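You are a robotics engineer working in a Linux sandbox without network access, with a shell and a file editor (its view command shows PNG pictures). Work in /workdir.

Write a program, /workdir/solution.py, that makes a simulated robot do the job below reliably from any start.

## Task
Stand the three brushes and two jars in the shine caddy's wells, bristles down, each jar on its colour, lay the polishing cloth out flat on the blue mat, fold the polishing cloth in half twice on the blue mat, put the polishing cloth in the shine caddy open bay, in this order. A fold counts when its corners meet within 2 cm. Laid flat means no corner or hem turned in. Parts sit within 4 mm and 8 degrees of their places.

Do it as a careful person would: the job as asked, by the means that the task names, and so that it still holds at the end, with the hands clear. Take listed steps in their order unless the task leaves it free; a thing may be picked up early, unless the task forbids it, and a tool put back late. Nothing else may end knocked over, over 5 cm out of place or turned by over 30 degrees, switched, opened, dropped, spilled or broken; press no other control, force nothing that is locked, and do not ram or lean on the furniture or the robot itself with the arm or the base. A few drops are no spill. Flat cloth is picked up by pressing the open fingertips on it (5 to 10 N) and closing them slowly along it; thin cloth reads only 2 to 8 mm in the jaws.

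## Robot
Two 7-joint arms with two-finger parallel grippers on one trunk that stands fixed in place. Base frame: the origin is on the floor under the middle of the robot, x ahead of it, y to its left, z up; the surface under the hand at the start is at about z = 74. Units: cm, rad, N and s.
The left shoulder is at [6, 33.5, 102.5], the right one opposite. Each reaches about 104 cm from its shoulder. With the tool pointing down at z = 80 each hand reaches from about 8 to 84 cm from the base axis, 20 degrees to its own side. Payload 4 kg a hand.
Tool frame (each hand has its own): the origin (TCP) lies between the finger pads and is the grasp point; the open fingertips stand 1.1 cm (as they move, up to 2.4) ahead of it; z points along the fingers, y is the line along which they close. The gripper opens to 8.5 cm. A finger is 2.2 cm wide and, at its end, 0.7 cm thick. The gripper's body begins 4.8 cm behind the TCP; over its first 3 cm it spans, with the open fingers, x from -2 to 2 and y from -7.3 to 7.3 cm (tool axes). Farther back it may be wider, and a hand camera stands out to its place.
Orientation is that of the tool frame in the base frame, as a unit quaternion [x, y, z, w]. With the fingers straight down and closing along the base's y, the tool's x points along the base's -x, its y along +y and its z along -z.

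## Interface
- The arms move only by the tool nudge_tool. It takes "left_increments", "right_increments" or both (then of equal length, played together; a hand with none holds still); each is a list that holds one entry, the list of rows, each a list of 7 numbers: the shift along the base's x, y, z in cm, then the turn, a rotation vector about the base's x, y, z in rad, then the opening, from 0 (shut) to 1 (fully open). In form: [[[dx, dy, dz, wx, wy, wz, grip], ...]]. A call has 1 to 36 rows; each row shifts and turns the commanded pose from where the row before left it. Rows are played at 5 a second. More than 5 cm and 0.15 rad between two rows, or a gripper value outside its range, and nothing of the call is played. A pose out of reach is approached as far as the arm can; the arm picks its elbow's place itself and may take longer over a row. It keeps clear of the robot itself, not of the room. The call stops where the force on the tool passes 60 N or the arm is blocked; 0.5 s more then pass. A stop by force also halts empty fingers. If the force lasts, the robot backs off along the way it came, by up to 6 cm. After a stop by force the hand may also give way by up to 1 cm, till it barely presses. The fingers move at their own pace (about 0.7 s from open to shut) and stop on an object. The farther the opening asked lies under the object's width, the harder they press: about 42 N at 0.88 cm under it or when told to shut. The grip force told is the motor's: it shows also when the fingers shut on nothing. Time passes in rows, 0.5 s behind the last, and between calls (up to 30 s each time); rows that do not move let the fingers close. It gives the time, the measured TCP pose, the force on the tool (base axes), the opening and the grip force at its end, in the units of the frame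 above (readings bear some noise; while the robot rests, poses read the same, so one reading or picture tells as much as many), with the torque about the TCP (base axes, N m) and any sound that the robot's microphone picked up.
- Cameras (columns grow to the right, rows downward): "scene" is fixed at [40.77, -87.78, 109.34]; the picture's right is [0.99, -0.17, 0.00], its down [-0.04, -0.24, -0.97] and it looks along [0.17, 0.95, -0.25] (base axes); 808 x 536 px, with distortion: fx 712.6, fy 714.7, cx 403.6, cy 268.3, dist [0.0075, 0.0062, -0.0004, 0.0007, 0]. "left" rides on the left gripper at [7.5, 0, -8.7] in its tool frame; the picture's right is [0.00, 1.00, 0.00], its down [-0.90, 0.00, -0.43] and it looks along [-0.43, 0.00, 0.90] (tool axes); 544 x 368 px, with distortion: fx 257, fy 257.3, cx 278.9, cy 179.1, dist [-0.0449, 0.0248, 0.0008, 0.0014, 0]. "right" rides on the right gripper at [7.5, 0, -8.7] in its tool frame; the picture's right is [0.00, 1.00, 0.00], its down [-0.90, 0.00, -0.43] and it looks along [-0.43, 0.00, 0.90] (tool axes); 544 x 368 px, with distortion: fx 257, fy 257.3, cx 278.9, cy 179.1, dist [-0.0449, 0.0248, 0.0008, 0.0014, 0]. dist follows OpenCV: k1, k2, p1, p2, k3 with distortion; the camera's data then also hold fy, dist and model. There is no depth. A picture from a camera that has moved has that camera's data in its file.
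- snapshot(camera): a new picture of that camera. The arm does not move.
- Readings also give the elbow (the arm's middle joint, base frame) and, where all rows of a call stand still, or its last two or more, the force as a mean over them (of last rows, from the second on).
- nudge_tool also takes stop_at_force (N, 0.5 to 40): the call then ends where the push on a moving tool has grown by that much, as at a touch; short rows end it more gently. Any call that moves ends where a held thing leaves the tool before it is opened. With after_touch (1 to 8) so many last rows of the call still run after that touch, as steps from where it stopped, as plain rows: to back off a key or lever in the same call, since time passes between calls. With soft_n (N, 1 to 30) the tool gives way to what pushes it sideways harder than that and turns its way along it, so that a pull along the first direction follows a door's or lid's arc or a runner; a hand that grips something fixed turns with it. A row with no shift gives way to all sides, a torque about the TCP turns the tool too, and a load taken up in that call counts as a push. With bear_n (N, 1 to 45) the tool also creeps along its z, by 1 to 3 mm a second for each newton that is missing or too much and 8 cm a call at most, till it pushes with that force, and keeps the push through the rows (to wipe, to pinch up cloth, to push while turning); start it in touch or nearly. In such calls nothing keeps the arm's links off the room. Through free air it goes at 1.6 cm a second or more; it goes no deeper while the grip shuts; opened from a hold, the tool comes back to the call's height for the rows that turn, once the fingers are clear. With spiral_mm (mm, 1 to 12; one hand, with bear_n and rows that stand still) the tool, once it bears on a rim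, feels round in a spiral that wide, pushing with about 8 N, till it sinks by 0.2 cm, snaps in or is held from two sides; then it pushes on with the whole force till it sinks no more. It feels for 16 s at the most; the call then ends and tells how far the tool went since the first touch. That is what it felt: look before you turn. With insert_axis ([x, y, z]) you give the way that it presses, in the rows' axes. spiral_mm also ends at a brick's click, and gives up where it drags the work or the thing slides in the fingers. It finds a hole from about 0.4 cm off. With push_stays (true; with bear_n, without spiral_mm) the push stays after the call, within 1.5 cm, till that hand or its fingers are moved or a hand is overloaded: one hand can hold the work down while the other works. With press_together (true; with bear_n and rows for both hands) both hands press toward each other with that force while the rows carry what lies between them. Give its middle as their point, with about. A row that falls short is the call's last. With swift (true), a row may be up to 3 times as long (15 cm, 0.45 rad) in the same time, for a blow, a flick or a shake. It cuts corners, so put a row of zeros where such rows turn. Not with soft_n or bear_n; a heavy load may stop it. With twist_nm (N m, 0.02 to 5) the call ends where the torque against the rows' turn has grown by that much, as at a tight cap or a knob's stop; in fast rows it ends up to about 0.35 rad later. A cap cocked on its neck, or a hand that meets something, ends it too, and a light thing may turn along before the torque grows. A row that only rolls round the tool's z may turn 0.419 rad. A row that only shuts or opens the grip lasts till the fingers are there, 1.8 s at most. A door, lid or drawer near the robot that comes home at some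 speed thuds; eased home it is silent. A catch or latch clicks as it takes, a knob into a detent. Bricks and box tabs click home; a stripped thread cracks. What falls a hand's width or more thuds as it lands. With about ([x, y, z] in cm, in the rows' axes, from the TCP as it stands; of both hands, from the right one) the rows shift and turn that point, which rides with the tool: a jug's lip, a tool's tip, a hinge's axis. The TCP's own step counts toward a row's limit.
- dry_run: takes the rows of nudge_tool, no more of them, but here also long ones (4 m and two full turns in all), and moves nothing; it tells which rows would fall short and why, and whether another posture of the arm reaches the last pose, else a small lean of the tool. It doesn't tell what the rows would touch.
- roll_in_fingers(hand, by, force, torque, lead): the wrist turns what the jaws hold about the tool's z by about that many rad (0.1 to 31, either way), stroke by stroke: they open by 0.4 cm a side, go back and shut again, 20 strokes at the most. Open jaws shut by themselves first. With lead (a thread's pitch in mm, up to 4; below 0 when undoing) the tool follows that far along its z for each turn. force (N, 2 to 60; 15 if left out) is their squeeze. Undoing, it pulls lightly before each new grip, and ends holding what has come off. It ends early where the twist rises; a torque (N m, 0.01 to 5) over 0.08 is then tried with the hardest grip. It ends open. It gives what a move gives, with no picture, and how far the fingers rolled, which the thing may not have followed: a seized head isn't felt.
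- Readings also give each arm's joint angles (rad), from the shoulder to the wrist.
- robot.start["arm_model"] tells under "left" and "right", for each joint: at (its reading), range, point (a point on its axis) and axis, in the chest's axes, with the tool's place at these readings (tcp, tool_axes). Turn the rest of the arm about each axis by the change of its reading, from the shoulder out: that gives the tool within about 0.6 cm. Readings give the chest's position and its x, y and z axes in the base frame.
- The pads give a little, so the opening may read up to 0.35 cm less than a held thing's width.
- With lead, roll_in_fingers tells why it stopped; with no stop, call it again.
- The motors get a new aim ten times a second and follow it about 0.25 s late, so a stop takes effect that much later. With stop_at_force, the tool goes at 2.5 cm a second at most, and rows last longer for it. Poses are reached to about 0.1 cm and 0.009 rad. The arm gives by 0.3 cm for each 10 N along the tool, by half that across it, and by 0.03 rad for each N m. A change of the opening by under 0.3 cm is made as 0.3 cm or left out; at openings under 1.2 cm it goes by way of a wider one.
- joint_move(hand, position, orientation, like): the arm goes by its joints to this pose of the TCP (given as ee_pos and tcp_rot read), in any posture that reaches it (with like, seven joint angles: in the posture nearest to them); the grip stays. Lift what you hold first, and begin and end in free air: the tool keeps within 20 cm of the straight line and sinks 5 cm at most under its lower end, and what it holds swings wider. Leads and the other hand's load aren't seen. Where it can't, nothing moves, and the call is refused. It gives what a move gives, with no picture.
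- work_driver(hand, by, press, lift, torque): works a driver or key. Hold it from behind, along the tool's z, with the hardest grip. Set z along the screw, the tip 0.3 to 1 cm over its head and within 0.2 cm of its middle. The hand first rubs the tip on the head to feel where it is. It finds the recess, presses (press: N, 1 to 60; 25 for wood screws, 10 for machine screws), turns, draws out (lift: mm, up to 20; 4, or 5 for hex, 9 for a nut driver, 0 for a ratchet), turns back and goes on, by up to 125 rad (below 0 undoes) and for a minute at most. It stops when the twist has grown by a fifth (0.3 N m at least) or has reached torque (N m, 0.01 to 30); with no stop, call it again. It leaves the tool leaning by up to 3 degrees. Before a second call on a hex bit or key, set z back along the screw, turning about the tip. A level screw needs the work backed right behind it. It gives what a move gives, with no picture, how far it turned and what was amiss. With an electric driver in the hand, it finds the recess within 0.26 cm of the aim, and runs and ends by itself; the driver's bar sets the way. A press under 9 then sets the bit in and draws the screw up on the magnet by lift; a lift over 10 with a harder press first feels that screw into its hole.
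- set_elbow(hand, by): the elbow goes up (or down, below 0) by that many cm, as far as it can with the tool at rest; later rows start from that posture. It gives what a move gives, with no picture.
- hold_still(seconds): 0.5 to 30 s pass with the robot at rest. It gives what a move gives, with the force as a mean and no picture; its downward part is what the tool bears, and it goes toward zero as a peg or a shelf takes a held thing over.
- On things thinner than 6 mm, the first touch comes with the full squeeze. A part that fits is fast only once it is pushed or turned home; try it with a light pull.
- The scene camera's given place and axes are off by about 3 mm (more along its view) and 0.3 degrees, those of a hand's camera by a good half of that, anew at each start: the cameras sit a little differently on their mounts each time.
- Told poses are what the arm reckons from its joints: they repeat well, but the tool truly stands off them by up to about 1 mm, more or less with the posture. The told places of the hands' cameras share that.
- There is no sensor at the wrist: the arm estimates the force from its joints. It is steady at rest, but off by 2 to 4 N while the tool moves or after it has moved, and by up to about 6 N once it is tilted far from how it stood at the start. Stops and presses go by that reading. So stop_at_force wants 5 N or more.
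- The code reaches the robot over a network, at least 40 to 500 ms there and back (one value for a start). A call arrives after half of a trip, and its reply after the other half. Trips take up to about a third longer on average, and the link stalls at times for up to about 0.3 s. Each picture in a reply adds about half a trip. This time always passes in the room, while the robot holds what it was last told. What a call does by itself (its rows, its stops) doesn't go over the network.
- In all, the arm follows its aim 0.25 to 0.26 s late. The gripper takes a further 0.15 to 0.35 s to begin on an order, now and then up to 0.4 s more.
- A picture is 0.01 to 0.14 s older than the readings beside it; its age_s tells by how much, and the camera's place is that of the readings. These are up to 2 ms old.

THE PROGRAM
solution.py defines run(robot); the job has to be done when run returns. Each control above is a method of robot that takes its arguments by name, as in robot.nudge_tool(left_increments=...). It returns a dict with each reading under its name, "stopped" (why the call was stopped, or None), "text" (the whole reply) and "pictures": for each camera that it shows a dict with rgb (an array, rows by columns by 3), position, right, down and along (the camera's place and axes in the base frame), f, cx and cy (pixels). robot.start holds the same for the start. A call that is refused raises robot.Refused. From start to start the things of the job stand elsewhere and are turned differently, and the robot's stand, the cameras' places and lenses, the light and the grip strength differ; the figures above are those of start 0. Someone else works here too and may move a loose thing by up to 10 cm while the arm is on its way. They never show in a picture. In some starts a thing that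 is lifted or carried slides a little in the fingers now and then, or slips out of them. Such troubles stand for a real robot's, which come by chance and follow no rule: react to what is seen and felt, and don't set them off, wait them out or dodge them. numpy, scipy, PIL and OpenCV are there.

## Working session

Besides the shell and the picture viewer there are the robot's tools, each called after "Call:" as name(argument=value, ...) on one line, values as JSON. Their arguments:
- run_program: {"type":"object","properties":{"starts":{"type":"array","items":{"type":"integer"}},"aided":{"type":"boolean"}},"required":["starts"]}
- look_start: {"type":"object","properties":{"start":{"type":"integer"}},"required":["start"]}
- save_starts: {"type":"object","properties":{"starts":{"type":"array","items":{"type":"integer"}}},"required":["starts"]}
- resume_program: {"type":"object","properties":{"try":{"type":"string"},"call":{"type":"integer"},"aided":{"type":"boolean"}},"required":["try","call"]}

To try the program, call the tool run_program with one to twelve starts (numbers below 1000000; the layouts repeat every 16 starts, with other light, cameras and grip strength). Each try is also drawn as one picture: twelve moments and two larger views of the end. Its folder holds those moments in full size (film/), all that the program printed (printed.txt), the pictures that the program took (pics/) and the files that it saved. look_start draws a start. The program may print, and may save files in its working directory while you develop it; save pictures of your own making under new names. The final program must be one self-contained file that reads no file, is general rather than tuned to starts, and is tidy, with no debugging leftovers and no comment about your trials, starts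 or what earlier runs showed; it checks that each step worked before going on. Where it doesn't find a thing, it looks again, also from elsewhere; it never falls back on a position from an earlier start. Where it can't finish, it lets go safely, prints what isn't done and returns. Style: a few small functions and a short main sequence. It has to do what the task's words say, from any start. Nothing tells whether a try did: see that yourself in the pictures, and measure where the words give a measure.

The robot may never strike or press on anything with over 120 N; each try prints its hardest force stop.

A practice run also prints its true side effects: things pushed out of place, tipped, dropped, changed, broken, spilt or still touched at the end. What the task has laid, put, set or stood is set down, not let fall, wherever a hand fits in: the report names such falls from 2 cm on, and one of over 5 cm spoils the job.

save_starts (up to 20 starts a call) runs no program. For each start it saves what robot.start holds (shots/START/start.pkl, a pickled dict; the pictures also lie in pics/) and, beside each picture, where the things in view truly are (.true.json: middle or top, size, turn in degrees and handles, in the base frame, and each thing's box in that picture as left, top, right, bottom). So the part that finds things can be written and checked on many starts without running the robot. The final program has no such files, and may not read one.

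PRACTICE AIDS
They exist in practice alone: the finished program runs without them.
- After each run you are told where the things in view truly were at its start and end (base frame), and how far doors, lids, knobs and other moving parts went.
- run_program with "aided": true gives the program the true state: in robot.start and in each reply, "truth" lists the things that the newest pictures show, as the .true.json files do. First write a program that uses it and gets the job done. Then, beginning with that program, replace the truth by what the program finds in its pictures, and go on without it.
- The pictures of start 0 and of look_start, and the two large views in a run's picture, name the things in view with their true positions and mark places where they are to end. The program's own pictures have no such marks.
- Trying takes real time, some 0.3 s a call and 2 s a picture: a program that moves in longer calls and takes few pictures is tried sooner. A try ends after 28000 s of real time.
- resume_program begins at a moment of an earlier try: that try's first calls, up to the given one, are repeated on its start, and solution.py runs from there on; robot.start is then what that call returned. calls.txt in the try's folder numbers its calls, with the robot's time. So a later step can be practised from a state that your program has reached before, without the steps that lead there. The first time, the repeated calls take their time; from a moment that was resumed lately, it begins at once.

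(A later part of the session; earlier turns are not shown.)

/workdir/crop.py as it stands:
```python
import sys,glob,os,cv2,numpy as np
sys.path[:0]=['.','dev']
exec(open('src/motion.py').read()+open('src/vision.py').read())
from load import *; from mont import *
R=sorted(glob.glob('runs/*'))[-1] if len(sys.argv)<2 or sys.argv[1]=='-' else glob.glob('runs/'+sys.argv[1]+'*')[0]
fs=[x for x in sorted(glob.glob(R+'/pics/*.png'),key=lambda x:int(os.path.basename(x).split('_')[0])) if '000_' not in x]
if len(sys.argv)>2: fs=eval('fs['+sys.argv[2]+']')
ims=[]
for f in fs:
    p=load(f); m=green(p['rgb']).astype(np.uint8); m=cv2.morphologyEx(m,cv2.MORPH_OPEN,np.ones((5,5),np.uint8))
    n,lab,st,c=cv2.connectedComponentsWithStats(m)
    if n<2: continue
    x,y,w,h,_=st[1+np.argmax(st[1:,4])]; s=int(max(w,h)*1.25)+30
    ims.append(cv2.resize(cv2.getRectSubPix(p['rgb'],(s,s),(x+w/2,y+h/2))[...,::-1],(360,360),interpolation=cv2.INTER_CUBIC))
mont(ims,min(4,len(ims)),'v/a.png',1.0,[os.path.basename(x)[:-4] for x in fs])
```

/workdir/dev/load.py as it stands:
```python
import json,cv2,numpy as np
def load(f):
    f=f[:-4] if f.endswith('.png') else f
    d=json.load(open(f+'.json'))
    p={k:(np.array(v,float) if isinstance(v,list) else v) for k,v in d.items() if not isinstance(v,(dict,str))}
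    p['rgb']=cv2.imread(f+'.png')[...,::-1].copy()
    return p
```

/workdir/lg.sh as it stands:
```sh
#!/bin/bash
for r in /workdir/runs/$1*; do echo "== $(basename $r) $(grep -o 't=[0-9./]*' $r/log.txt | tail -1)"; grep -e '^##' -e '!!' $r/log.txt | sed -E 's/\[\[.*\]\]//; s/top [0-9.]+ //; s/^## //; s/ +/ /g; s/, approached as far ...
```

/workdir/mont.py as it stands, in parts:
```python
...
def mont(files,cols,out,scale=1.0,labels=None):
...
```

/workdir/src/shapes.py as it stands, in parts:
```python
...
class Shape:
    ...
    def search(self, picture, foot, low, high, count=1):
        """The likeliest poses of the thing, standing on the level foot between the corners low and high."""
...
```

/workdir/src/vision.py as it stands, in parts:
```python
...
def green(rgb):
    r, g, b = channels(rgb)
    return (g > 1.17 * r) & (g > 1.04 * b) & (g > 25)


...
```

```bash
cd /workdir; cat src/motion.py src/cloth.py
```

```text
from collections import namedtuple

import cv2
import numpy as np
from scipy.optimize import least_squares
from scipy.spatial.transform import Rotation

HANDS = ("left", "right")
OTHER = {"left": "right", "right": "left"}
SIDE = {"left": 1, "right": -1}
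TABLE = 74.0
MAT = TABLE + 0.1
OPEN = 8.5
WRIST_TO_TCP = 30.95
WRIST_REACH = 71.5
CAMERA_ON_TOP = Rotation.from_quat([1, 0, 0, 0])
UP = np.array([0.0, 0.0, 1.0])
CAMERA = np.array([7.5, 0.0, -8.7])


class Failed(Exception):
    """A step did not work out."""


# ---------------------------------------------------------------- geometry

def unit(v):
    return np.asarray(v, float) / (np.linalg.norm(v) + 1e-9)


def heading(degrees):
    return np.array([np.cos(np.radians(degrees)), np.sin(np.radians(degrees))])


def bearing(v):
    return np.degrees(np.arctan2(v[1], v[0]))


def wrap(degrees, period=360):
    return (degrees + period / 2) % period - period / 2


def at(xy, z):
    return np.array([xy[0], xy[1], z], float)


def aim(yaw=0, lean=0, roll=0):
    """Tool pointing down, camera on the far side, leaning forward along the yaw (degrees)."""
    return Rotation.from_euler("ZXY", [yaw, roll, -lean], degrees=True) * CAMERA_ON_TOP


def angles(turn):
    yaw, roll, pitch = (turn * CAMERA_ON_TOP.inv()).as_euler("ZXY", degrees=True)
    return np.array([yaw, -pitch, roll])


def shoulder(hand):
    return np.array([6.0, 33.5 * SIDE[hand], 102.5])


def reaches(hand, point, turn):
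    wrist = point - WRIST_TO_TCP * turn.apply(UP)
    return np.linalg.norm(wrist - shoulder(hand)) < WRIST_REACH


def least_lean(hand, points, yaw, least=0):
    """The smallest lean with which the hand reaches all the points, or None."""
    for lean in range(least, 56):
        if all(reaches(hand, p, aim(yaw, lean)) for p in points):
            return lean
    return None


def tip_ahead(gap):
    """How far the fingertips stand ahead of the TCP at this opening."""
    return 2.4 - 1.3 * (gap / OPEN) ** 2


# ---------------------------------------------------------------- arms

class Arms:
    """Moves both hands along straight legs and keeps track of their commanded poses."""

    def __init__(self, robot):
        self.robot = robot
        self.reading = robot.start
        self.place, self.turn, self.gap = {}, {}, {}
        self.camera_shift = {hand: 0.0 for hand in HANDS}
        for hand in HANDS:
            self.sync(hand)
            self.gap[hand] = OPEN

    def sync(self, hand):
        self.place[hand] = self.tcp(hand)
        self.turn[hand] = Rotation.from_quat(self.reading[hand + "_tcp_rot"])

    def tcp(self, hand):
        return np.array(self.reading[hand + "_ee_pos"], float)

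    def width(self, hand):
        return self.reading[hand + "_finger_gap"]

    def force(self, hand):
        return np.array(self.reading[hand + "_ft_force"], float)

    def look(self, camera):
        picture = dict(self.robot.snapshot(camera=camera)["pictures"][camera])
        picture["position"] = np.array(picture["position"]) + self.camera_shift.get(camera, 0) * np.array(picture["right"])
        return picture

    def play(self, rows, **options):
        """Plays rows for one or both hands; True if all of them were played in full."""
        for first in range(0, len(next(iter(rows.values()))), 36):
            part = {hand: np.array(own[first:first + 36], float) for hand, own in rows.items()}
            self.reading = self.robot.nudge_tool(
                **{hand + "_increments": [own.tolist()] for hand, own in part.items()}, **options)
            cut = bool(self.reading["stopped"]) or "out of reach" in self.reading["text"]
            for hand, own in part.items():
                self.place[hand] = self.place[hand] + own[:, :3].sum(0)
                for row in own:
                    self.turn[hand] = Rotation.from_rotvec(row[3:6]) * self.turn[hand]
                self.gap[hand] = own[-1, 6] * OPEN
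                if cut or np.linalg.norm(self.place[hand] - self.tcp(hand)) > 0.8:
                    self.sync(hand)
            if cut:
                return False
        return True

    def move(self, *legs, step=4.0, ease=False, rest=0, **options):
        """Each leg maps hands to (place, turn, gap), where None or a missing item means no change."""
        hands = [hand for hand in HANDS if any(hand in leg for leg in legs)]
        now = {hand: (self.place[hand], self.turn[hand], self.gap[hand]) for hand in hands}
        rows = {hand: [] for hand in hands}
        for leg in legs:
            goal = {hand: [old if new is None else new for old, new in
                           zip(now[hand], [*leg.get(hand, ()), None, None, None])] for hand in hands}
            count = max(self.rows_needed(now[hand], goal[hand], step) for hand in hands)
            share = np.linspace(0, 1, int(np.ceil(count * (1.6 if ease else 1))) + 1)
            if ease:
                share = (1 - np.cos(np.pi * share)) / 2
            for hand in hands:
                rows[hand] += self.rows_between(now[hand], goal[hand], share)
            now = goal
        for hand in hands:
            rows[hand] += [[0] * 6 + [now[hand][2] / OPEN]] * rest
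        return self.play(rows, **options)

    @staticmethod
    def rows_needed(start, goal, step):
        yaw, lean, roll = np.abs(angles(goal[1]) - angles(start[1]))
        return max(1, np.linalg.norm(np.subtract(goal[0], start[0])) / step, (np.hypot(yaw, lean) + roll) / 8.2)

    @staticmethod
    def rows_between(start, goal, share):
        shifts = np.outer(np.diff(share), np.subtract(goal[0], start[0]))
        turns = [aim(*((1 - s) * angles(start[1]) + s * angles(goal[1]))) for s in share]
        return [[*shift, *(after * before.inv()).as_rotvec(), goal[2] / OPEN]
                for shift, before, after in zip(shifts, turns, turns[1:])]

    def raise_elbows(self, hands=HANDS):
        for hand in hands:
            self.reading = self.robot.set_elbow(hand=hand, by=30)

    def turn_cameras_up(self):
        """Half a turn of each wrist, the way its joint allows, so that leaning lifts the camera."""
        self.play({hand: [[0, 0, 0, 0, 0, np.sign(self.reading[hand + "_joint angles"][6]) * SIDE[hand] * np.pi / 8, 1]] * 8
                   for hand in HANDS})



# ---------------------------------------------------------------- seeing the cloth

CLOTH_LONG, CLOTH_SHORT = 33.0, 25.7
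FAR, NEAR = np.array([1.0, 0.0]), np.array([-1.0, 0.0])
RING = np.array([heading(a) for a in range(0, 360, 4)])


class Mat:
    """The blue mat: the middle of its free part and the y of its left edge."""

    def __init__(self, middle, left):
        self.middle, self.left = np.array(middle, float), left

    def above(self, ahead, aside, height):
        return at(self.middle + [ahead, aside], MAT + height)


class Cloth:
    """The cloth as one picture from above shows it."""

    def __init__(self, picture, mat, z=MAT + 0.15):
        self.plan = Plan(picture, z, mat.middle - [24, 42], (mat.middle[0] + 26, mat.left + 2))
        self.mask = green(self.plan.rgb)
        found = self.plan.outlines(self.mask, 8)
        if not found:
            raise Failed("the cloth is not in sight")
        self.outline, self.rims = found[0], np.vstack(found)

    def around(self, tips, radius):
        """Which points of a ring around each tip lie on the cloth."""
        return self.plan.lookup(self.mask, np.asarray(tips)[..., None, :] + radius * RING)

    def inward(self, tip):
        return unit(RING[self.around(tip, 3.0)].sum(0))

    def tip_along(self, way, near=None):
        """The farthest point along a direction, of the whole outline or of its part near a spot."""
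        part = self.outline if near is None else self.rims[np.linalg.norm(self.rims - near, axis=1) < 4]
        if not len(part):
            raise Failed("the cloth's corner is not where it was")
        return part[np.argmax(part @ way)]

    def flaws(self, tips):
        """How unlike a lone, square corner the cloth looks at these tips; about 0.3 for a true one."""
        shade = np.log(cv2.GaussianBlur(self.plan.rgb[..., 1].astype(np.float32) + 10, (0, 0), 1.3))
        lines = np.hypot(*np.gradient(shade, self.plan.cell)) * cv2.erode(self.mask.astype(np.uint8), disc(4))
        lines = cv2.dilate(cv2.blur(lines, (4, 4)), disc(35))
        shape = sum(np.abs(self.around(tips, radius).mean(-1) - 0.26) for radius in (1.5, 3.0, 4.5))
        return 3 * shape + self.plan.lookup(lines, tips)

    def corner(self, ahead, aside):
        return self.tip_along(np.array([ahead, aside], float))


def park(hand, mat):
    """Beside the mat, looking across it."""
    return [50, mat.middle[1] + 30 * SIDE[hand], 102], aim(-30 * SIDE[hand], 30), OPEN


def survey(arms, hand, spot, height=36):
    """A picture from above the spot with the fingers out of the way."""
    yaw = np.clip(bearing(spot - shoulder(hand)[:2]), -20, 20)
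    reach(arms, {hand: (at(spot - 0.36 * height * heading(yaw), MAT + height), aim(yaw, 30), OPEN)})
    return arms.look(hand)


def find_mat(arms):
    for spot in ([70, 8], [66, 16], [66, -2]):
        plan = Plan(survey(arms, "left", np.array(spot, float)), MAT, (42, -35), (100, 50), 0.2)
        for outline in plan.outlines(blue(plan.rgb), 300):
            size = np.ptp(outline, axis=0)
            print("mat", outline.min(0), outline.max(0))
            if 33 < size[0] < 41 and 26 < size[1] < 41:
                side = outline[np.abs(outline[:, 1] - outline[:, 1].max()) < 3]
                right = max(outline[np.abs(outline[:, 0] - x) < 1][:, 1].min() for x in side[:, 0].min() + np.array([3, 8]))
                return Mat([(side[:, 0].min() + side[:, 0].max()) / 2, (side[:, 1].max() + right) / 2], side[:, 1].max())
    raise Failed("the blue mat was not found")


def look_at_cloth(arms, mat):
    reach(arms, {"right": park("right", mat)})
    return Cloth(survey(arms, "left", mat.middle), mat)


# ---------------------------------------------------------------- handling the cloth

def reach(arms, *legs, **options):
    """A move that is finished with raised elbows if the arms fall short, and that must not lose the cloth."""
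    if not arms.move(*legs, **options) and not arms.reading["stopped"]:
        arms.raise_elbows()
        if not arms.move(legs[-1], **options) and not arms.reading["stopped"]:
            raise Failed("the hands cannot get there")
    if any(arms.gap[hand] == 0 and not holds_cloth(arms, hand) for hand in HANDS):
        raise Failed("the cloth slipped out of the fingers")


def holds_cloth(arms, hand):
    return arms.gap[hand] == 0 and arms.width(hand) > 0.05


def fingertips(arms, hand):
    return arms.tcp(hand) + tip_ahead(0) * arms.turn[hand].apply(UP)


def tips_at(point, turn):
    """The pose that puts the shut fingertips at the point."""
    return point - tip_ahead(0) * turn.apply(UP), turn


def tcp_over(spot, turn, gap):
    """TCP at which the lowest part of the fingertips meets the mat at the spot."""
    across, along = turn.apply([1, 0, 0]), turn.apply(UP)
    place = at(spot, MAT) - tip_ahead(gap) * along + 1.1 * np.clip(across[2] / 0.4, -1, 1) * across
    place[2] = MAT - tip_ahead(gap) * along[2] + 1.1 * abs(across[2])
    return place


def touch(arms, hand, spot, turn, gap, height=1.2):
    """Lowers the open fingertips on to the spot from this height."""
    place = tcp_over(spot, turn, gap)
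    reach(arms, {hand: (place + height * UP, turn, gap)})
    reach(arms, {hand: (place - 0.8 * UP,)}, step=0.3, stop_at_force=5)
    print("   touch", round(arms.tcp(hand)[2] - place[2], 2))


def pinch(arms, hand, spot, turn, gap=3.2, press=0.2, height=1.2):
    """Presses the open fingertips on the cloth and closes them along it; True if they hold cloth."""
    touch(arms, hand, spot, turn, gap, height)
    arms.move({hand: (arms.place[hand] - press * UP,)}, {hand: (None, None, 0)}, rest=1)
    arms.move({hand: (arms.place[hand] + (0.5 + press) * UP,)})
    if not holds_cloth(arms, hand):
        arms.move({hand: (arms.place[hand] + UP, None, gap)}, rest=1)
    return holds_cloth(arms, hand)


def let_go(arms, hands, gap=4.5):
    """Opens the fingers and draws them back, up and outwards."""
    arms.move({hand: (None, None, gap) for hand in hands}, rest=1)
    back = {hand: arms.place[hand] - 4 * arms.turn[hand].apply(UP) + UP for hand in hands}
    reach(arms, {hand: (back[hand],) for hand in hands}, {hand: (back[hand] + [-3, 5 * SIDE[hand], 10],) for hand in hands})


def pinch_turn(hand, spot, inward, slack=30):
    """A turn of the tool that reaches the spot and closes across the inward direction, or None."""
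    options = []
    for off in range(-slack, slack + 1, 5):
        for yaw in wrap(bearing(inward) + off + np.array([0, 180])):
            lean = least_lean(hand, [at(spot, MAT + 11)], yaw, 15)
            if lean is not None and -100 < SIDE[hand] * yaw < 60:
                options.append((lean + 0.7 * abs(off) + 0.1 * abs(yaw + 20 * SIDE[hand]), yaw, lean))
    return aim(*min(options)[1:]) if options else None


def take_tip(arms, hand, mat, tip, inward, turn=None):
    """Looks at the tip from close by, then pinches it."""
    turn = pinch_turn(hand, tip, inward) if turn is None else turn
    if turn is None:
        raise Failed("the cloth lies out of reach")
    arms.raise_elbows([hand])
    for inset, gap in ((1.3, 3.2), (1.7, 3.6), (2.2, 4.2)):
        reach(arms, {hand: (None, None, gap)}, {hand: (tcp_over(tip + inset * inward, turn, gap) + 3 * UP - 7 * turn.apply(UP), turn)})
        cloth = Cloth(arms.look(hand), mat)
        tip = cloth.tip_along(-inward, tip)
        print("   tip", tip.round(1), inward.round(2), cloth.inward(tip), angles(turn).round())
        if pinch(arms, hand, tip + inset * unit(2 * inward + cloth.inward(tip)), turn, gap, 0.1, 3.5):
            return
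    raise Failed("the cloth could not be pinched")


def abreast(centre, span, lean, yaw=25):
    """Both hands side by side, their fingertips this far apart around the centre."""
    return {hand: tips_at(centre + [0, SIDE[hand] * span / 2, 0], aim(-yaw * SIDE[hand], lean)) for hand in HANDS}


def held_span(arms):
    return np.linalg.norm(fingertips(arms, "left") - fingertips(arms, "right"))


def stretch(arms, centre, slack_span, full_span):
    """Brings both hands side by side and draws them apart until the cloth is taut; the span reached."""
    reach(arms, abreast(centre, slack_span, 40), ease=True)
    reach(arms, abreast(centre, full_span, 40), step=0.4, stop_at_force=5)
    return held_span(arms)


def trail(arms, hand, mat):
    """Lets the cloth hang from one hand and draws it over the mat, so that its lowest corner trails."""
    side = SIDE[hand]
    reach(arms, {hand: (at(arms.place[hand], max(arms.place[hand][2], MAT + 17)),), OTHER[hand]: park(OTHER[hand], mat)})
    reach(arms, {hand: (mat.above(-13, -8 * side, 45), aim(-45 * side, 45))}, ease=True, rest=4)
    reach(arms, {hand: (mat.above(-8, -5 * side, 38),)}, {hand: (mat.above(16, 9 * side, 16), aim(-40 * side, 42))}, step=2)
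    return unit([29, 17 * side])


def set_down(arms, mat):
    """Lays whatever the hands still hold on the mat and opens them."""
    holders = [hand for hand in HANDS if holds_cloth(arms, hand)][:1]
    others = [hand for hand in HANDS if hand not in holders]
    arms.move({hand: (None, None, 4.5) for hand in others}, rest=1)
    arms.move({hand: (at(arms.place[hand][:2] + [-3, 6 * SIDE[hand]], max(arms.place[hand][2], MAT + 20)),) for hand in others})
    for hand in holders:
        arms.move({hand: (mat.above(-10, 0, 40), aim(-30 * SIDE[hand], 40))}, {hand: (mat.above(10, 0, 15),)}, {hand: (mat.above(10, 0, 4),)}, step=2)
        arms.move({hand: (None, None, 4.5)}, rest=1)
        arms.move({hand: (mat.above(0, 0, 20),)})
    arms.raise_elbows()


# ---------------------------------------------------------------- laying the cloth out

def take_neatest_corner(arms, mat, cloth, tried):
    for tip in cloth.outline[np.argsort(cloth.flaws(cloth.outline))]:
        hand = "left" if tip[1] > mat.middle[1] - 4 else "right"
        if apart(tip, tried, 4) and pinch_turn(hand, tip, cloth.inward(tip)) is not None:
            print("## neatest", tip, cloth.flaws(tip))
            tried.append(tip)
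            reach(arms, {OTHER[hand]: park(OTHER[hand], mat)})
            take_tip(arms, hand, mat, tip, cloth.inward(tip))
            return hand
    raise Failed("the cloth lies out of reach")


def take_diagonal(arms, mat, holder):
    """From one tip in a hand to two opposite corners, one in each hand; the span between them."""
    for _ in range(4):
        way, taker = trail(arms, holder, mat), OTHER[holder]
        yaw = -45 * SIDE[taker]
        reach(arms, {taker: (mat.above(-7, 0, 24) - at(8 * heading(yaw), 0), aim(yaw, 28), OPEN)})
        cloth = Cloth(arms.look(taker), mat)
        tip = cloth.tip_along(-way)
        length = np.linalg.norm(fingertips(arms, holder) - at(tip, MAT))
        mark(arms, f"trailed {length:.1f} flaws {cloth.flaws(tip):.2f}")
        if length < 20:
            raise Failed("the cloth hangs doubled")
        take_tip(arms, taker, mat, tip, cloth.inward(tip))
        span = stretch(arms, mat.above(2, 0, 25), min(length, 33), 43)
        mark(arms, f"diagonal {span:.1f}")
        if span > 35.5:
            return span
        arms.move({holder: (None, None, 4.0)}, rest=1)
        holder = taker
    raise Failed("the cloth does not open")


def take_short_edge(arms, mat, span):
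    """From the diagonal to the two corners of a short edge, one in each hand."""
    reach(arms, abreast(mat.above(15, 0, 22), span - 2, 42), ease=True, rest=2)
    reach(arms, abreast(mat.above(11, 0, 17), span - 2, 42), abreast(mat.above(-3, 0, 7), span - 3, 42),
          abreast(mat.above(-13, 0, 3), min(span - 3, 33), 45), step=2)
    mark(arms, "laid diagonal")
    tip = max((Cloth(arms.look(hand), mat).tip_along(FAR) for hand in HANDS), key=lambda tip: tip[0])
    free = "right" if tip[1] > mat.middle[1] else "left"
    let_go(arms, [free])
    cloth = Cloth(survey(arms, free, mat.middle + [0, 3 * SIDE[free]], 26), mat)
    tip = cloth.tip_along(FAR, tip)
    take_tip(arms, free, mat, tip, cloth.inward(tip))
    mark(arms, "took side")


def lay_away(arms, mat):
    """Lets the cloth hang from the edge held and draws it out over the mat, away from the robot."""
    span = stretch(arms, mat.above(-6, 0, 36), 18, 33) - 0.8
    mark(arms, f"edge {span:.1f}")
    reach(arms, abreast(mat.above(-19, 0, 35), span, 20), ease=True, rest=4)
    reach(arms, abreast(mat.above(-19, 0, 31.5), span, 20), abreast(mat.above(-15, 0, 30), span, 20),
          abreast(mat.above(-2, 0, 18), span, 35, 15), abreast(mat.above(11, 0, 5.5), span, 35, 0),
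          abreast(mat.above(15.5, 0, 1.8), span, 38, 0), step=1.5)
    mark(arms, "laid away")
    let_go(arms, HANDS)


def lay_near_end(arms, mat, cloth):
    """Lifts the cloth by its two near corners and lays it out towards the robot."""
    reach(arms, {"left": park("left", mat)})
    for hand in HANDS:
        take_tip(arms, hand, mat, cloth.corner(-1, SIDE[hand]), -unit([-1, SIDE[hand]]), aim(-40 * SIDE[hand], 45))
    span = held_span(arms)
    mark(arms, f"took near {span:.1f}")
    reach(arms, abreast(mat.above(0, 0, 25), span, 25, 40), abreast(mat.above(8, 0, 37), span, 35, 40), step=3)
    if not 21.5 < span < 24:
        reach(arms, abreast(mat.above(8, 0, 37), 33, 35, 40), step=0.4, stop_at_force=5)
        span = held_span(arms) - 0.8
        mark(arms, f"stretched {span:.1f}")
    reach(arms, abreast(mat.above(19, 0, 35), span, 52, 30), ease=True, rest=4, step=2)
    reach(arms, abreast(mat.above(19, 0, 32.5), span, 50, 30), abreast(mat.above(15.5, 0, 30.5), span, 46, 30),
          abreast(mat.above(2, 0, 17.2), span, 30, 40), abreast(mat.above(-12, 0, 3.5), span, 45, 40),
          abreast(mat.above(-15.6, 0, 1.2), span, 45, 40), step=1.5)
    mark(arms, "laid near")
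    let_go(arms, HANDS, 5)


def lies_flat(cloth):
    box = cv2.minAreaRect(cloth.outline.astype(np.float32))
    short, long = sorted(box[1])
    missing = [np.linalg.norm(cloth.outline - corner, axis=1).min() for corner in cv2.boxPoints(box)]
    print("## flat?", np.round(box[0], 1), round(short, 1), round(long, 1), round(box[2]), np.round(missing, 1), round(area(cloth.outline)))
    return (long > CLOTH_LONG - 1.2 and short > CLOTH_SHORT - 1.2 and max(missing) < 1.5
            and area(cloth.outline) > 0.93 * CLOTH_LONG * CLOTH_SHORT)


def spread(arms, mat):
    """Opens the cloth and lays it flat with its long sides pointing away from the robot."""
    tried, relaid = [], 0
    for _ in range(6):
        try:
            cloth = look_at_cloth(arms, mat)
            mark(arms, "look")
            if lies_flat(cloth):
                return cloth
            near = [cloth.corner(-1, side) for side in (1, -1)]
            print("## near flaws", cloth.flaws(np.array(near)), np.linalg.norm(near[0] - near[1]))
            if area(cloth.outline) > 0.55 * CLOTH_LONG * CLOTH_SHORT and relaid < 3:
                relaid += 1
                lay_near_end(arms, mat, cloth)
            else:
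                relaid = 0
                take_short_edge(arms, mat, take_diagonal(arms, mat, take_neatest_corner(arms, mat, cloth, tried)))
                lay_away(arms, mat)
        except Failed as trouble:
            print("## trouble", trouble)
            set_down(arms, mat)
    raise Failed("the cloth could not be laid flat")
```

```bash
cd /workdir; cat src/vision.py dev/dbg.py dev/u1.py; ls runs/046_start0 runs/046_start0/pics | head -70; python3 crop.py 046_start0 0:24
```

```text
# ---------------------------------------------------------------- pictures

def project(picture, points):
    """Pixel coordinates of points given in the base frame."""
    ray = np.asarray(points, float) - picture["position"]
    depth = np.maximum(ray @ picture["along"], 1e-3)
    x = np.clip(ray @ picture["right"] / depth, -2, 2)
    y = np.clip(ray @ picture["down"] / depth, -2, 2)
    k1, k2, p1, p2, k3 = picture["dist"]
    r2 = x * x + y * y
    gain = 1 + r2 * (k1 + r2 * (k2 + r2 * k3))
    u = x * gain + 2 * p1 * x * y + p2 * (r2 + 2 * x * x)
    v = y * gain + 2 * p2 * x * y + p1 * (r2 + 2 * y * y)
    return np.stack([picture["f"] * u + picture["cx"], picture["fy"] * v + picture["cy"]], -1)


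def rays(picture, pixels):
    """Unit directions in the base frame of the lines of sight through the pixels."""
    lens = np.array([[picture["f"], 0, picture["cx"]], [0, picture["fy"], picture["cy"]], [0, 0, 1]])
    flat = cv2.undistortPoints(np.asarray(pixels, float).reshape(-1, 1, 2), lens, np.asarray(picture["dist"], float))
    sight = flat[:, 0] @ np.array([picture["right"], picture["down"]]) + picture["along"]
    return sight / np.linalg.norm(sight, axis=1, keepdims=True)


def sample(picture, points):
    """Colours that the picture shows at a 2-D array of points; black outside it."""
    pixels = project(picture, points).astype(np.float32)
    return cv2.remap(picture["rgb"], pixels[..., 0], pixels[..., 1], cv2.INTER_LINEAR)


class Plan:
    """A picture redrawn as a map of the level plane at height z."""

    def __init__(self, picture, z, low, high, cell=0.1):
        self.low, self.cell = np.array(low, float), cell
        x, y = np.meshgrid(np.arange(low[0], high[0], cell), np.arange(low[1], high[1], cell))
        self.xy = np.dstack([x, y])
        self.rgb = sample(picture, np.dstack([x, y, np.full_like(x, z)]))

    def lookup(self, layer, spots):
        """The values of a layer of this map at spots given in cm."""
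        cells = np.clip(np.round((spots - self.low) / self.cell).astype(int), 0, np.array(layer.shape[1::-1]) - 1)
        return layer[cells[..., 1], cells[..., 0]]

    def outlines(self, mask, least_area):
        """Outlines of the mask's patches in cm, the largest first."""
        mask = cv2.morphologyEx(mask.astype(np.uint8), cv2.MORPH_OPEN, np.ones((3, 3), np.uint8))
        found = cv2.findContours(mask, cv2.RETR_EXTERNAL, cv2.CHAIN_APPROX_NONE)[0]
        found = [c[:, 0] * self.cell + self.low for c in found]
        return sorted((c for c in found if area(c) > least_area), key=area, reverse=True)


def area(outline):
    return cv2.contourArea(outline.astype(np.float32))


def disc(radius):
    return cv2.getStructuringElement(cv2.MORPH_ELLIPSE, (2 * radius + 1, 2 * radius + 1))


def channels(rgb):
    return cv2.split(cv2.GaussianBlur(rgb, (0, 0), 1.0).astype(np.float32) + 4)


def green(rgb):
    r, g, b = channels(rgb)
    return (g > 1.17 * r) & (g > 1.04 * b) & (g > 25)


def blue(rgb):
    r, g, b = channels(rgb)
    return (b > 1.45 * r) & (b > 1.2 * g) & (b > 40)


# ---- debugging
import time, pickle
_log = open('log.txt', 'w')
def print(*a):
    _log.write(' '.join(map(str, a)) + '\n'); _log.flush()
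np.set_printoptions(precision=2, suppress=True, legacy='1.25')
class Spy:
    def __init__(s, robot):
        s.r = robot; s.n = 0; s.Refused = robot.Refused; s.start = robot.start; s.truth = robot.start.get('truth', []); s.t0 = time.time()
        if 'left_ee_pos' not in s.start: s.start = robot.hold_still(seconds=0.5)
    def __getattr__(s, name):
        def call(**kw):
            L = getattr(s.r, name)(**kw); s.n += 1
            s.truth = L.get('truth', [])
            if name == 'snapshot':
                print(f"[{s.n}] snap {kw['camera']}")
            elif 'time_s' in L:
                hs = [h for h in ('left', 'right') if h + '_increments' in kw]
                print(f"[{s.n}] t={L['time_s']}/{time.time()-s.t0:.0f}{' STOP' if L['stopped'] else ''}", *[f"{h[0]} p={L[h+'_ee_pos']} a={angles(Rotation.from_quat(L[h+'_tcp_rot'])).round().astype(int).tolist()} f={L[h+'_ft_force']} gap={L[h+'_finger_gap']} e={np.round(L[h+'_elbow']).astype(int).tolist()} q={np.round(L[h+'_joint angles'],1).tolist()}" for h in hs])
                extra = [l[:120] for l in L['text'].split('\n') if not l.startswith(('time_s', 'left_', 'right_', 'chest', 'left joints', 'right joints')) and 'as much as was asked' not in l and 'stops so far' not in l]
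                if extra: print('   !!', extra)
            return L
        return call
def truth(arms, name):
    return [t for t in arms.robot.truth if t['name'] == name]
def mark(arms, text, snap=True):
    if snap and 'truth' in arms.robot.r.start: arms.look('scene')
    t = truth(arms, 'polishing cloth')
    if not t: return print('##', text)
    c = np.array(t[0]['own_corners'])
    tips = {h: arms.tcp(h) + 1.6 * arms.turn[h].apply(UP) for h in HANDS if arms.gap[h] == 0}
    near = {h[0]: (int(np.argmin(np.linalg.norm(c - p, axis=1))), round(float(np.min(np.linalg.norm(c - p, axis=1))), 1)) for h, p in tips.items()}
    print('##', text, near, c.tolist(), 'open', t[0]['lies_open'], 'top', t[0]['top_z'], 'edges', np.linalg.norm(c - np.roll(c, -1, 0), axis=1).round(1))
def resume(robot):
    arms = Arms(Spy(robot))
    for h in HANDS: arms.gap[h] = 0 if arms.width(h) < 1 else min(OPEN, arms.width(h))
    return arms
def meet(arms):
    c = np.array(truth(arms, 'polishing cloth')[0]['own_corners'])
    print('## meet', [(f'{i}{j}', round(float(np.linalg.norm(c[i] - c[j])), 1)) for i in range(4) for j in range(i) if np.linalg.norm(c[i] - c[j]) < 8], str(c.tolist()).replace('[[', '(').replace(']]', ')'))
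def true_pose(arms, pose, caddy=0):
    names = ('shine caddy',) if caddy else ('black cream jar', 'brown cream jar', 'dauber brush', 'shine brush')
    ts = [t for t in arms.robot.truth if t['name'] in names]
    if not ts: return ''
    t = min(ts, key=lambda t: np.linalg.norm(pose[:2] - t['centre'][:2]))
    return f"err {pose[:3] - [*t['centre'][:2], t['foot_top_z'][0]]} yaw {wrap(pose[3] - t['yaw'], 90):.1f} tilt {t['tilt']}"
def run(robot):
    arms = Arms(Spy(robot))
    arms.turn_cameras_up()
    arms.move({'right': ([50, -38, 102], aim(30, 30))})
    try:
        mat = find_mat(arms)
        print('## mat', mat.middle, mat.left)
        spread(arms, mat)
    except Failed as trouble:
        print('## FAILED', trouble)
runs/046_start0:
calls.txt
film
film.png
log.txt
pics
printed.txt
solution.py

runs/046_start0/pics:
000_left.json
000_left.png
000_right.json
000_right.png
000_scene.json
000_scene.png
005_left.json
005_left.png
009_left.json
009_left.png
010_scene.json
010_scene.png
015_left.json
015_left.png
027_right.json
027_right.png
028_scene.json
028_scene.png
032_right.json
032_right.png
041_scene.json
041_scene.png
045_scene.json
045_scene.png
046_left.json
046_left.png
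047_right.json
047_right.png
052_left.json
052_left.png
055_left.json
055_left.png
062_scene.json
062_scene.png
066_scene.json
066_scene.png
070_scene.json
070_scene.png
076_left.json
076_left.png
077_scene.json
077_scene.png
082_left.json
082_left.png
090_right.json
090_right.png
096_scene.json
096_scene.png
099_scene.json
099_scene.png
103_scene.json
103_scene.png
109_left.json
109_left.png
110_scene.json
110_scene.png
114_left.json
114_left.png
123_right.json
123_right.png
```

View /workdir/v/a.png

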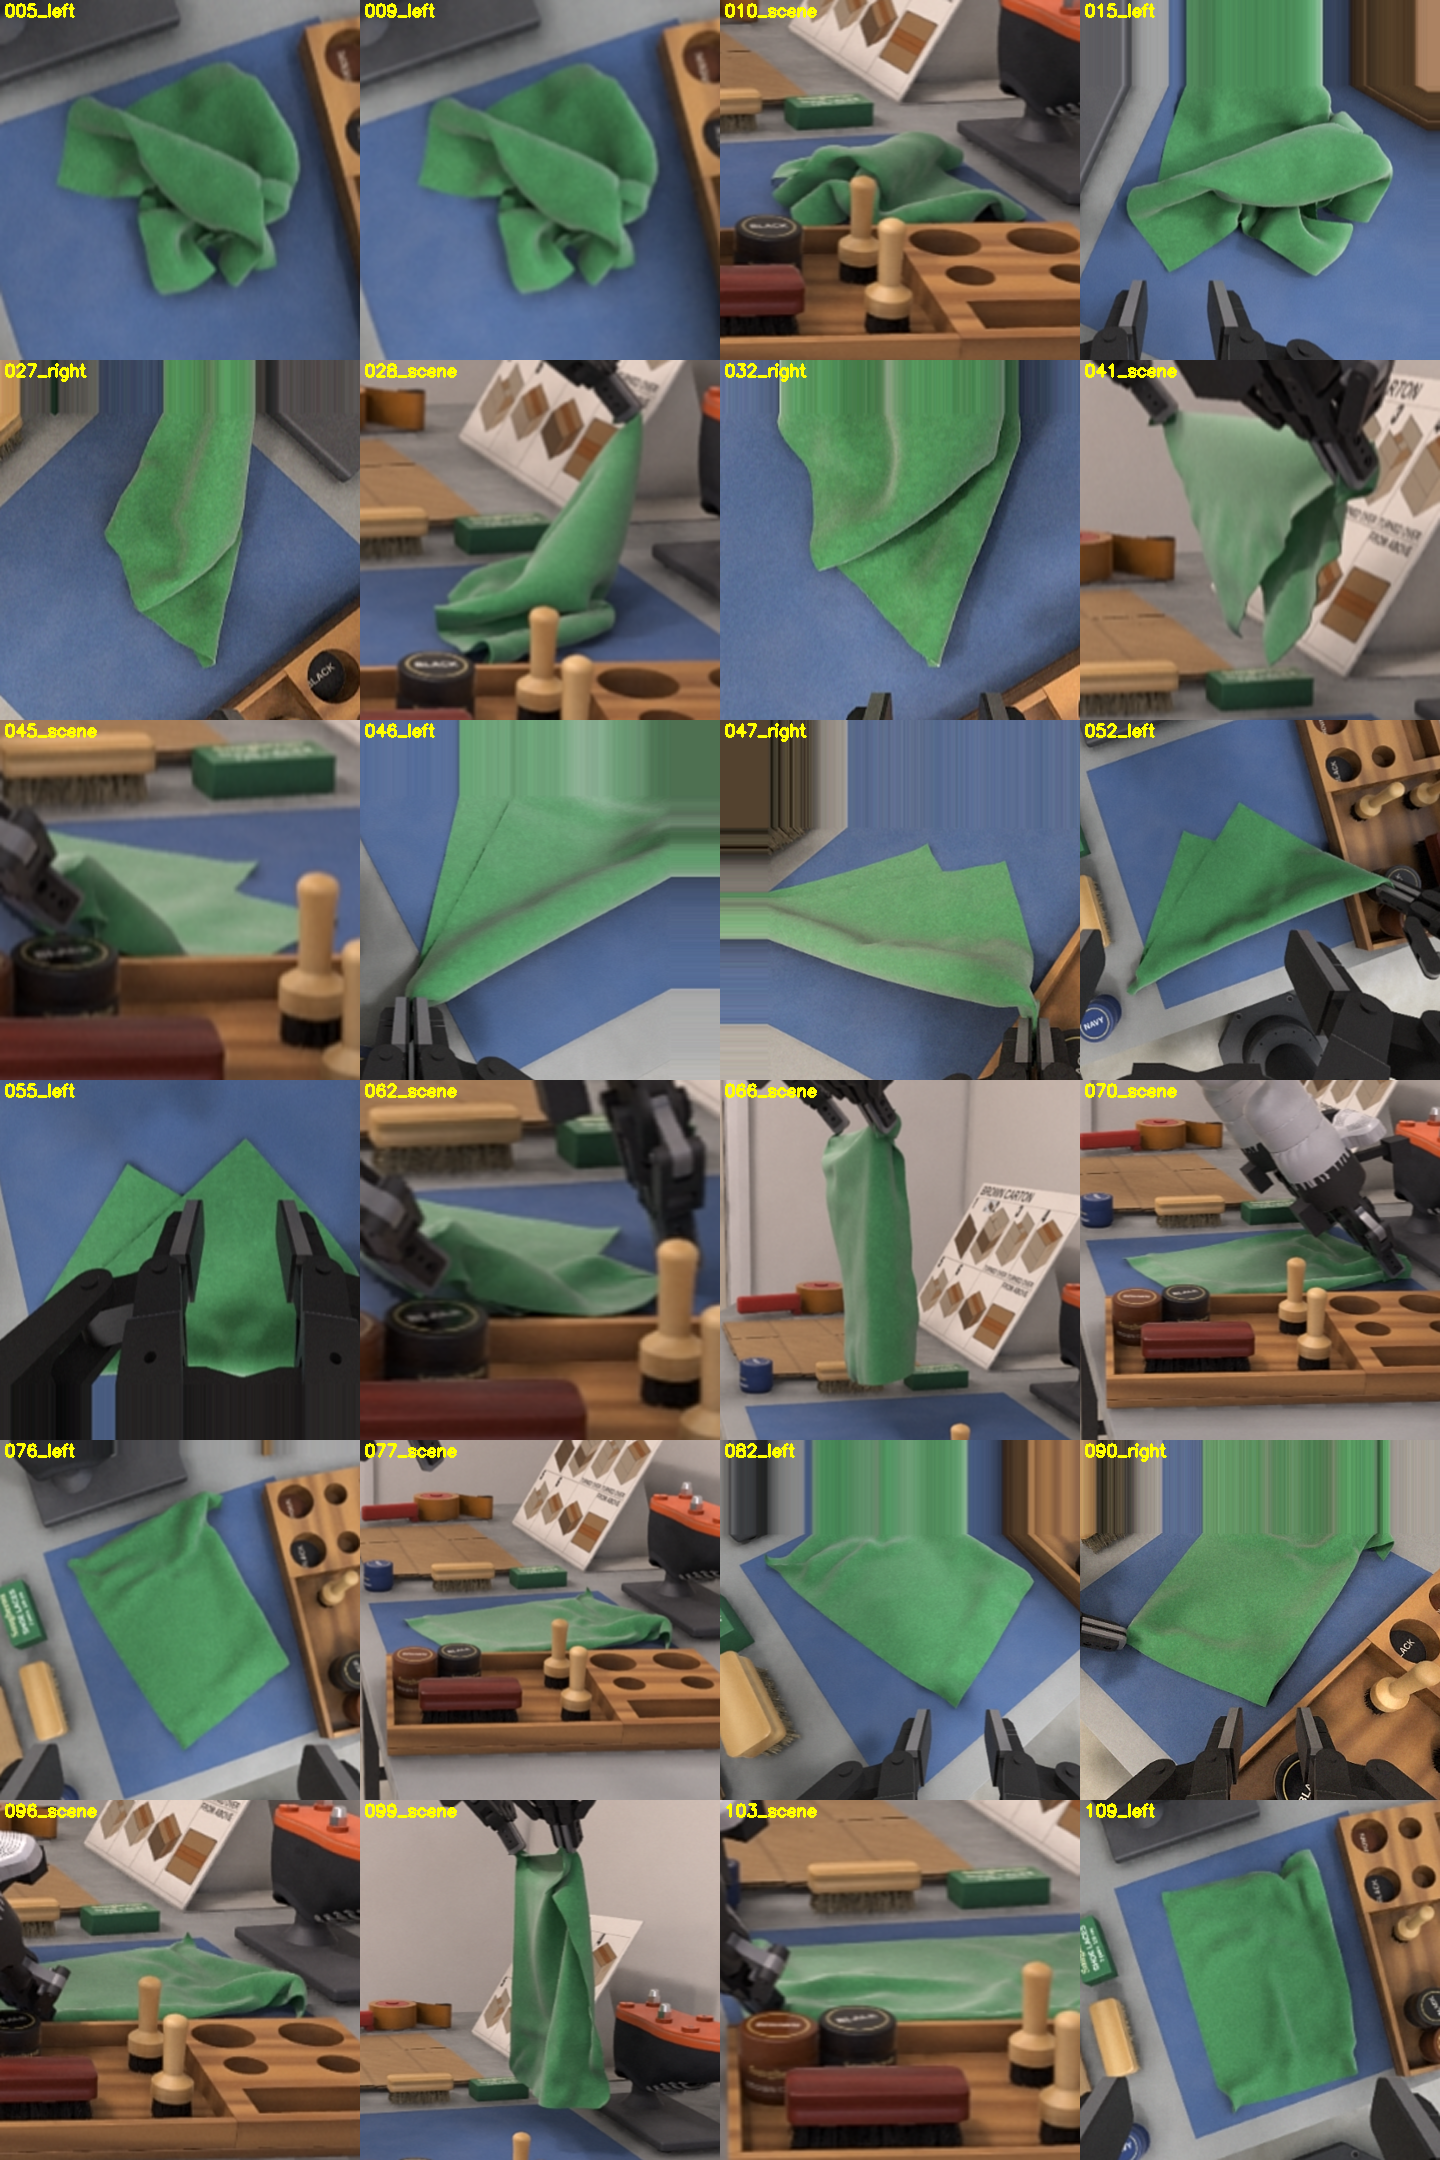

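```bash
cd /workdir; cat > dev/sel.py <<'EOF'
"""python3 dev/sel.py run 'regex of marks' [cols] : montage of the pictures taken at the matching marks (scene) or just before (hand)."""
import sys,glob,os,re,cv2,numpy as np
sys.path[:0]=['.','dev']
exec(open('src/motion.py').read()+open('src/vision.py').read())
from load import *; from mont import *
ims=[];names=[]
cols=int(sys.argv[3]) if len(sys.argv)>3 else 5
per=int(sys.argv[4]) if len(sys.argv)>4 else cols
S=int(sys.argv[5]) if len(sys.argv)>5 else 280
for R in sorted(glob.glob('runs/'+sys.argv[1]+'*')):
    snaps=[];n0=len(ims)
    files=sorted([x for x in glob.glob(R+'/pics/*.png') if '000_' not in x],key=lambda x:int(os.path.basename(x).split('_')[0]))
    for l in open(R+'/log.txt'):
        m=re.match(r'\[(\d+)\] snap (\w+)',l)
        if m: snaps.append(m.group(2))
        if l.startswith('##') and re.search(sys.argv[2],l) and len(ims)-n0<per:
            k=len(snaps)-1
            if re.search('look|trailed|hand',l):
                while snaps[k]=='scene': k-=1
            f=files[k+len(files)-sum(1 for x in open(R+'/log.txt') if '] snap ' in x)]
            p=load(f); m=green(p['rgb']).astype(np.uint8); m=cv2.morphologyEx(m,cv2.MORPH_OPEN,np.ones((5,5),np.uint8))
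            n,lab,st,c=cv2.connectedComponentsWithStats(m)
            if n<2: continue
            x,y,w,h,_=st[1+np.argmax(st[1:,4])]; s=int(max(w,h)*1.15)+20
            ims.append(cv2.resize(cv2.getRectSubPix(p['rgb'],(s,s),(x+w/2,y+h/2))[...,::-1],(S,S),interpolation=cv2.INTER_CUBIC))
            names.append('s'+R.split('start')[-1]+' '+os.path.basename(f)[:3]+' '+l[3:].split('{')[0][:14])
    while (len(ims)-n0)%cols: ims.append(np.zeros((S,S,3),np.uint8)); names.append('')
mont(ims,cols,'v/a.png',1.0,names)
EOF
python3 dev/sel.py 046 'diagonal 3[6-9]|diagonal 4|edge [12]|^## look' 6 6 250; ./lg.sh 046 100 60 | grep -e == -e 'edge' -e look -e 'took' -e diag | grep -v '!!' | sed -E 's/edges.*//' | tr '\n' ';' | sed 's/==/\n==/g' | cut -c1-900
```

```text
== 046_start0 t=502.8/1227;look {} open 0.34 ;trailed 31.1 flaws 0.87 {l: (3, 2.0)} open 0.28 ;diagonal 39.5 {l: (3, 2.0), r: (1, 2.1)} open 0.15 ;laid diagonal {l: (3, 2.1), r: (1, 1.6)} open 0.47 ;took side {l: (2, 0.4), r: (1, 1.6)} open 0.46 ;edge 18.9 {l: (2, 0.4), r: (1, 2.1)} open 0.12 ;laid away {l: (2, 0.4), r: (1, 2.1)} open 0.69 ;look {} open 0.72 ;took near 15.9 {l: (3, 1.6), r: (0, 4.9)} open 0.71 ;stretched 15.1 {l: (3, 1.6), r: (0, 5.9)} open 0.09 ;laid near {l: (3, 1.5), r: (0, 3.8)} open 0.77 ;look {} open 0.78 ;took near 14.2 {l: (3, 1.8), r: (0, 2.9)} open 0.74 ;stretched 13.5 {l: (3, 1.8), r: (0, 3.4)} open 0.13 ;laid near {l: (3, 1.9), r: (0, 2.5)} open 0.7 ;look {} open 0.73 ;took near 14.0 {l: (3, 2.0), r: (0, 3.2)} open 0.7 ;stretched 13.5 {l: (3, 1.9), r: (0, 3.3)} open 0.13 ;laid near {l: (3, 1.9), r: (0, 3.3)} open 0.69 ;look {} open 0.71 ;trailed 35.7 flaws 0.
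== 046_start2 t=628.4/1607;look {} open 0.26 ;trailed 28.4 flaws 0.81 {r: (2, 5.8)} open 0.22 ;diagonal 34.2 {l: (0, 1.3), r: (2, 5.9)} open 0.13 ;trailed 36.7 flaws 1.05 {l: (0, 1.2)} open 0.32 ;diagonal 39.8 {l: (0, 1.5), r: (2, 1.1)} open 0.12 ;laid diagonal {l: (0, 1.3), r: (2, 1.1)} open 0.47 ;took side {l: (1, 2.3), r: (2, 1.1)} open 0.47 ;edge 19.1 {l: (1, 2.3), r: (2, 1.1)} open 0.1 ;laid away {l: (1, 2.5), r: (2, 1.1)} open 0.57 ;look {} open 0.61 ;took near 6.6 {l: (0, 2.0), r: (3, 3.6)} open 0.56 ;look {} open 0.29 ;trailed 21.6 flaws 1.77 {r: (3, 7.6)} open 0.16 ;diagonal 30.5 {l: (0, 2.8), r: (1, 6.9)} open 0.15 ;trailed 32.6 flaws 0.81 {l: (0, 2.7)} open 0.3 ;diagonal 38.2 {l: (0, 2.8), r: (2, 2.2)} open 0.16 ;laid diagonal {l: (0, 2.9), r: (2, 2.1)} open 0.44 ;took side {l: (0, 2.9), r: (3, 1.1)} open 0.49 ;edge 19.0 {l: (0, 2.8), r: (3, 1.1)} open 0.1 ;laid away {l: (0, 2
== 046_start3 t=689.1/1874;look {} open 0.27 ;trailed 32.1 flaws 0.20 {r: (2, 6.1)} open 0.36 ;diagonal 35.5 {l: (0, 1.3), r: (2, 6.5)} open 0.15 ;laid diagonal {l: (0, 1.2), r: (2, 5.4)} open 0.48 ;took side {l: (1, 1.1), r: (2, 5.6)} open 0.5 ;edge 21.9 {l: (1, 1.2), r: (2, 6.5)} open 0.13 ;laid away {l: (1, 1.1), r: (2, 4.7)} open 0.73 ;look {} open 0.75 ;took near 16.3 {l: (0, 1.4), r: (3, 3.4)} open 0.7 ;stretched 15.8 {l: (0, 1.4), r: (3, 5.3)} open 0.13 ;laid near {l: (0, 1.3), r: (3, 3.9)} open 0.72 ;look {} open 0.74 ;took near 14.8 {l: (0, 1.6), r: (3, 3.3)} open 0.7 ;stretched 14.5 {l: (0, 1.7), r: (3, 5.4)} open 0.12 ;laid near {l: (0, 1.5), r: (3, 2.8)} open 0.68 ;look {} open 0.71 ;took near 15.3 {l: (0, 1.3), r: (3, 2.9)} open 0.68 ;stretched 14.9 {l: (0, 1.3), r: (3, 3.4)} open 0.1 ;laid near {l: (0, 1.3), r: (3, 2.7)} open 0.69 ;look {} open 0.7 ;trailed 22.7 flaws 2.12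 
== 046_start5 t=598.5/1515;look {} open 0.27 ;trailed 24.6 flaws 1.09 {l: (0, 2.0)} open 0.23 ;diagonal 28.9 {l: (0, 2.0), r: (1, 3.1)} open 0.09 ;trailed 31.7 flaws 1.01 {r: (1, 2.9)} open 0.29 ;diagonal 36.5 {l: (3, 3.9), r: (1, 2.9)} open 0.22 ;laid diagonal {l: (3, 3.8), r: (1, 3.0)} open 0.49 ;took side {l: (3, 3.7), r: (0, 0.9)} open 0.5 ;edge 16.1 {l: (3, 3.8), r: (0, 0.9)} open 0.09 ;laid away {l: (3, 3.2), r: (0, 0.9)} open 0.66 ;look {} open 0.66 ;took near 15.6 {l: (2, 2.6), r: (1, 1.3)} open 0.64 ;stretched 15.7 {l: (2, 3.2), r: (1, 1.3)} open 0.14 ;laid near {l: (2, 2.8), r: (1, 1.5)} open 0.76 ;look {} open 0.82 ;took near 18.6 {l: (2, 2.2), r: (1, 1.6)} open 0.77 ;stretched 18.4 {l: (2, 2.7), r: (1, 1.6)} open 0.13 ;laid near {l: (2, 2.1), r: (1, 1.6)} open 0.83 ;look {} open 0.85 ;took near 19.0 {l: (2, 2.4), r: (1, 1.9)} open 0.8 ;stretched 18.3 {l: (2, 2.3), r: (1, 2.0)
== 046_start6 t=238.8/541;look {} open 0.26 ;trailed 28.4 flaws 0.18 {r: (2, 5.4)} open 0.29 ;diagonal 33.8 {l: (0, 2.2), r: (2, 5.8)} open 0.11 ;trailed 34.9 flaws 0.42 {l: (0, 2.1)} open 0.3 ;diagonal 40.3 {l: (0, 2.0), r: (2, 1.5)} open 0.12 ;laid diagonal {l: (0, 2.1), r: (2, 1.5)} open 0.5 ;took side {l: (0, 2.1), r: (3, 1.8)} open 0.48 ;edge 19.8 {l: (0, 2.1), r: (3, 1.8)} open 0.08 ;laid away {l: (0, 2.1), r: (3, 1.8)} open 0.81 ;look {} open 0.82 ;took near 20.7 {l: (1, 2.9), r: (2, 1.3)} open 0.81 ;stretched 20.5 {l: (1, 3.0), r: (2, 1.2)} open 0.11 ;laid near {l: (1, 2.9), r: (2, 1.2)} open 0.94 ;look {} open 0.95 ;
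== 046_start9 t=600.9/1609;look {} open 0.28 ;trailed 25.1 flaws 0.20 {l: (0, 2.0)} open 0.26 ;diagonal 38.9 {l: (0, 2.1), r: (2, 1.9)} open 0.16 ;laid diagonal {l: (0, 2.0), r: (2, 1.7)} open 0.44 ;took side {l: (0, 2.0), r: (3, 0.7)} open 0.42 ;edge 17.2 {l: (0, 2.1), r: (3, 0.6)} open 0.09 ;laid away {l: (0, 2.1), r: (3, 0.7)} open 0.72 ;look {} open 0.75 ;took near 19.6 {l: (1, 2.2), r: (2, 2.3)} open 0.71 ;stretched 18.7 {l: (1, 2.7), r: (2, 2.3)} open 0.15 ;laid near {l: (1, 2.1), r: (2, 2.2)} open 0.85 ;look {} open 0.88 ;took near 18.8 {l: (1, 2.0), r: (2, 2.0)} open 0.83 ;stretched 18.5 {l: (1, 2.8), r: (2, 1.9)} open 0.14 ;laid near {l: (1, 2.1), r: (2, 2.0)} open 0.84 ;look {} open 0.86 ;took near 18.6 {l: (1, 1.6), r: (2, 2.1)} open 0.83 ;stretched 18.4 {l: (1, 1.8), r: (2, 2.2)} open 0.16 ;laid near {l: (1, 1.7), r: (2, 1.9)} open 0.84 ;look {} open 0.84 ;trailed 24.3 flaws 
```

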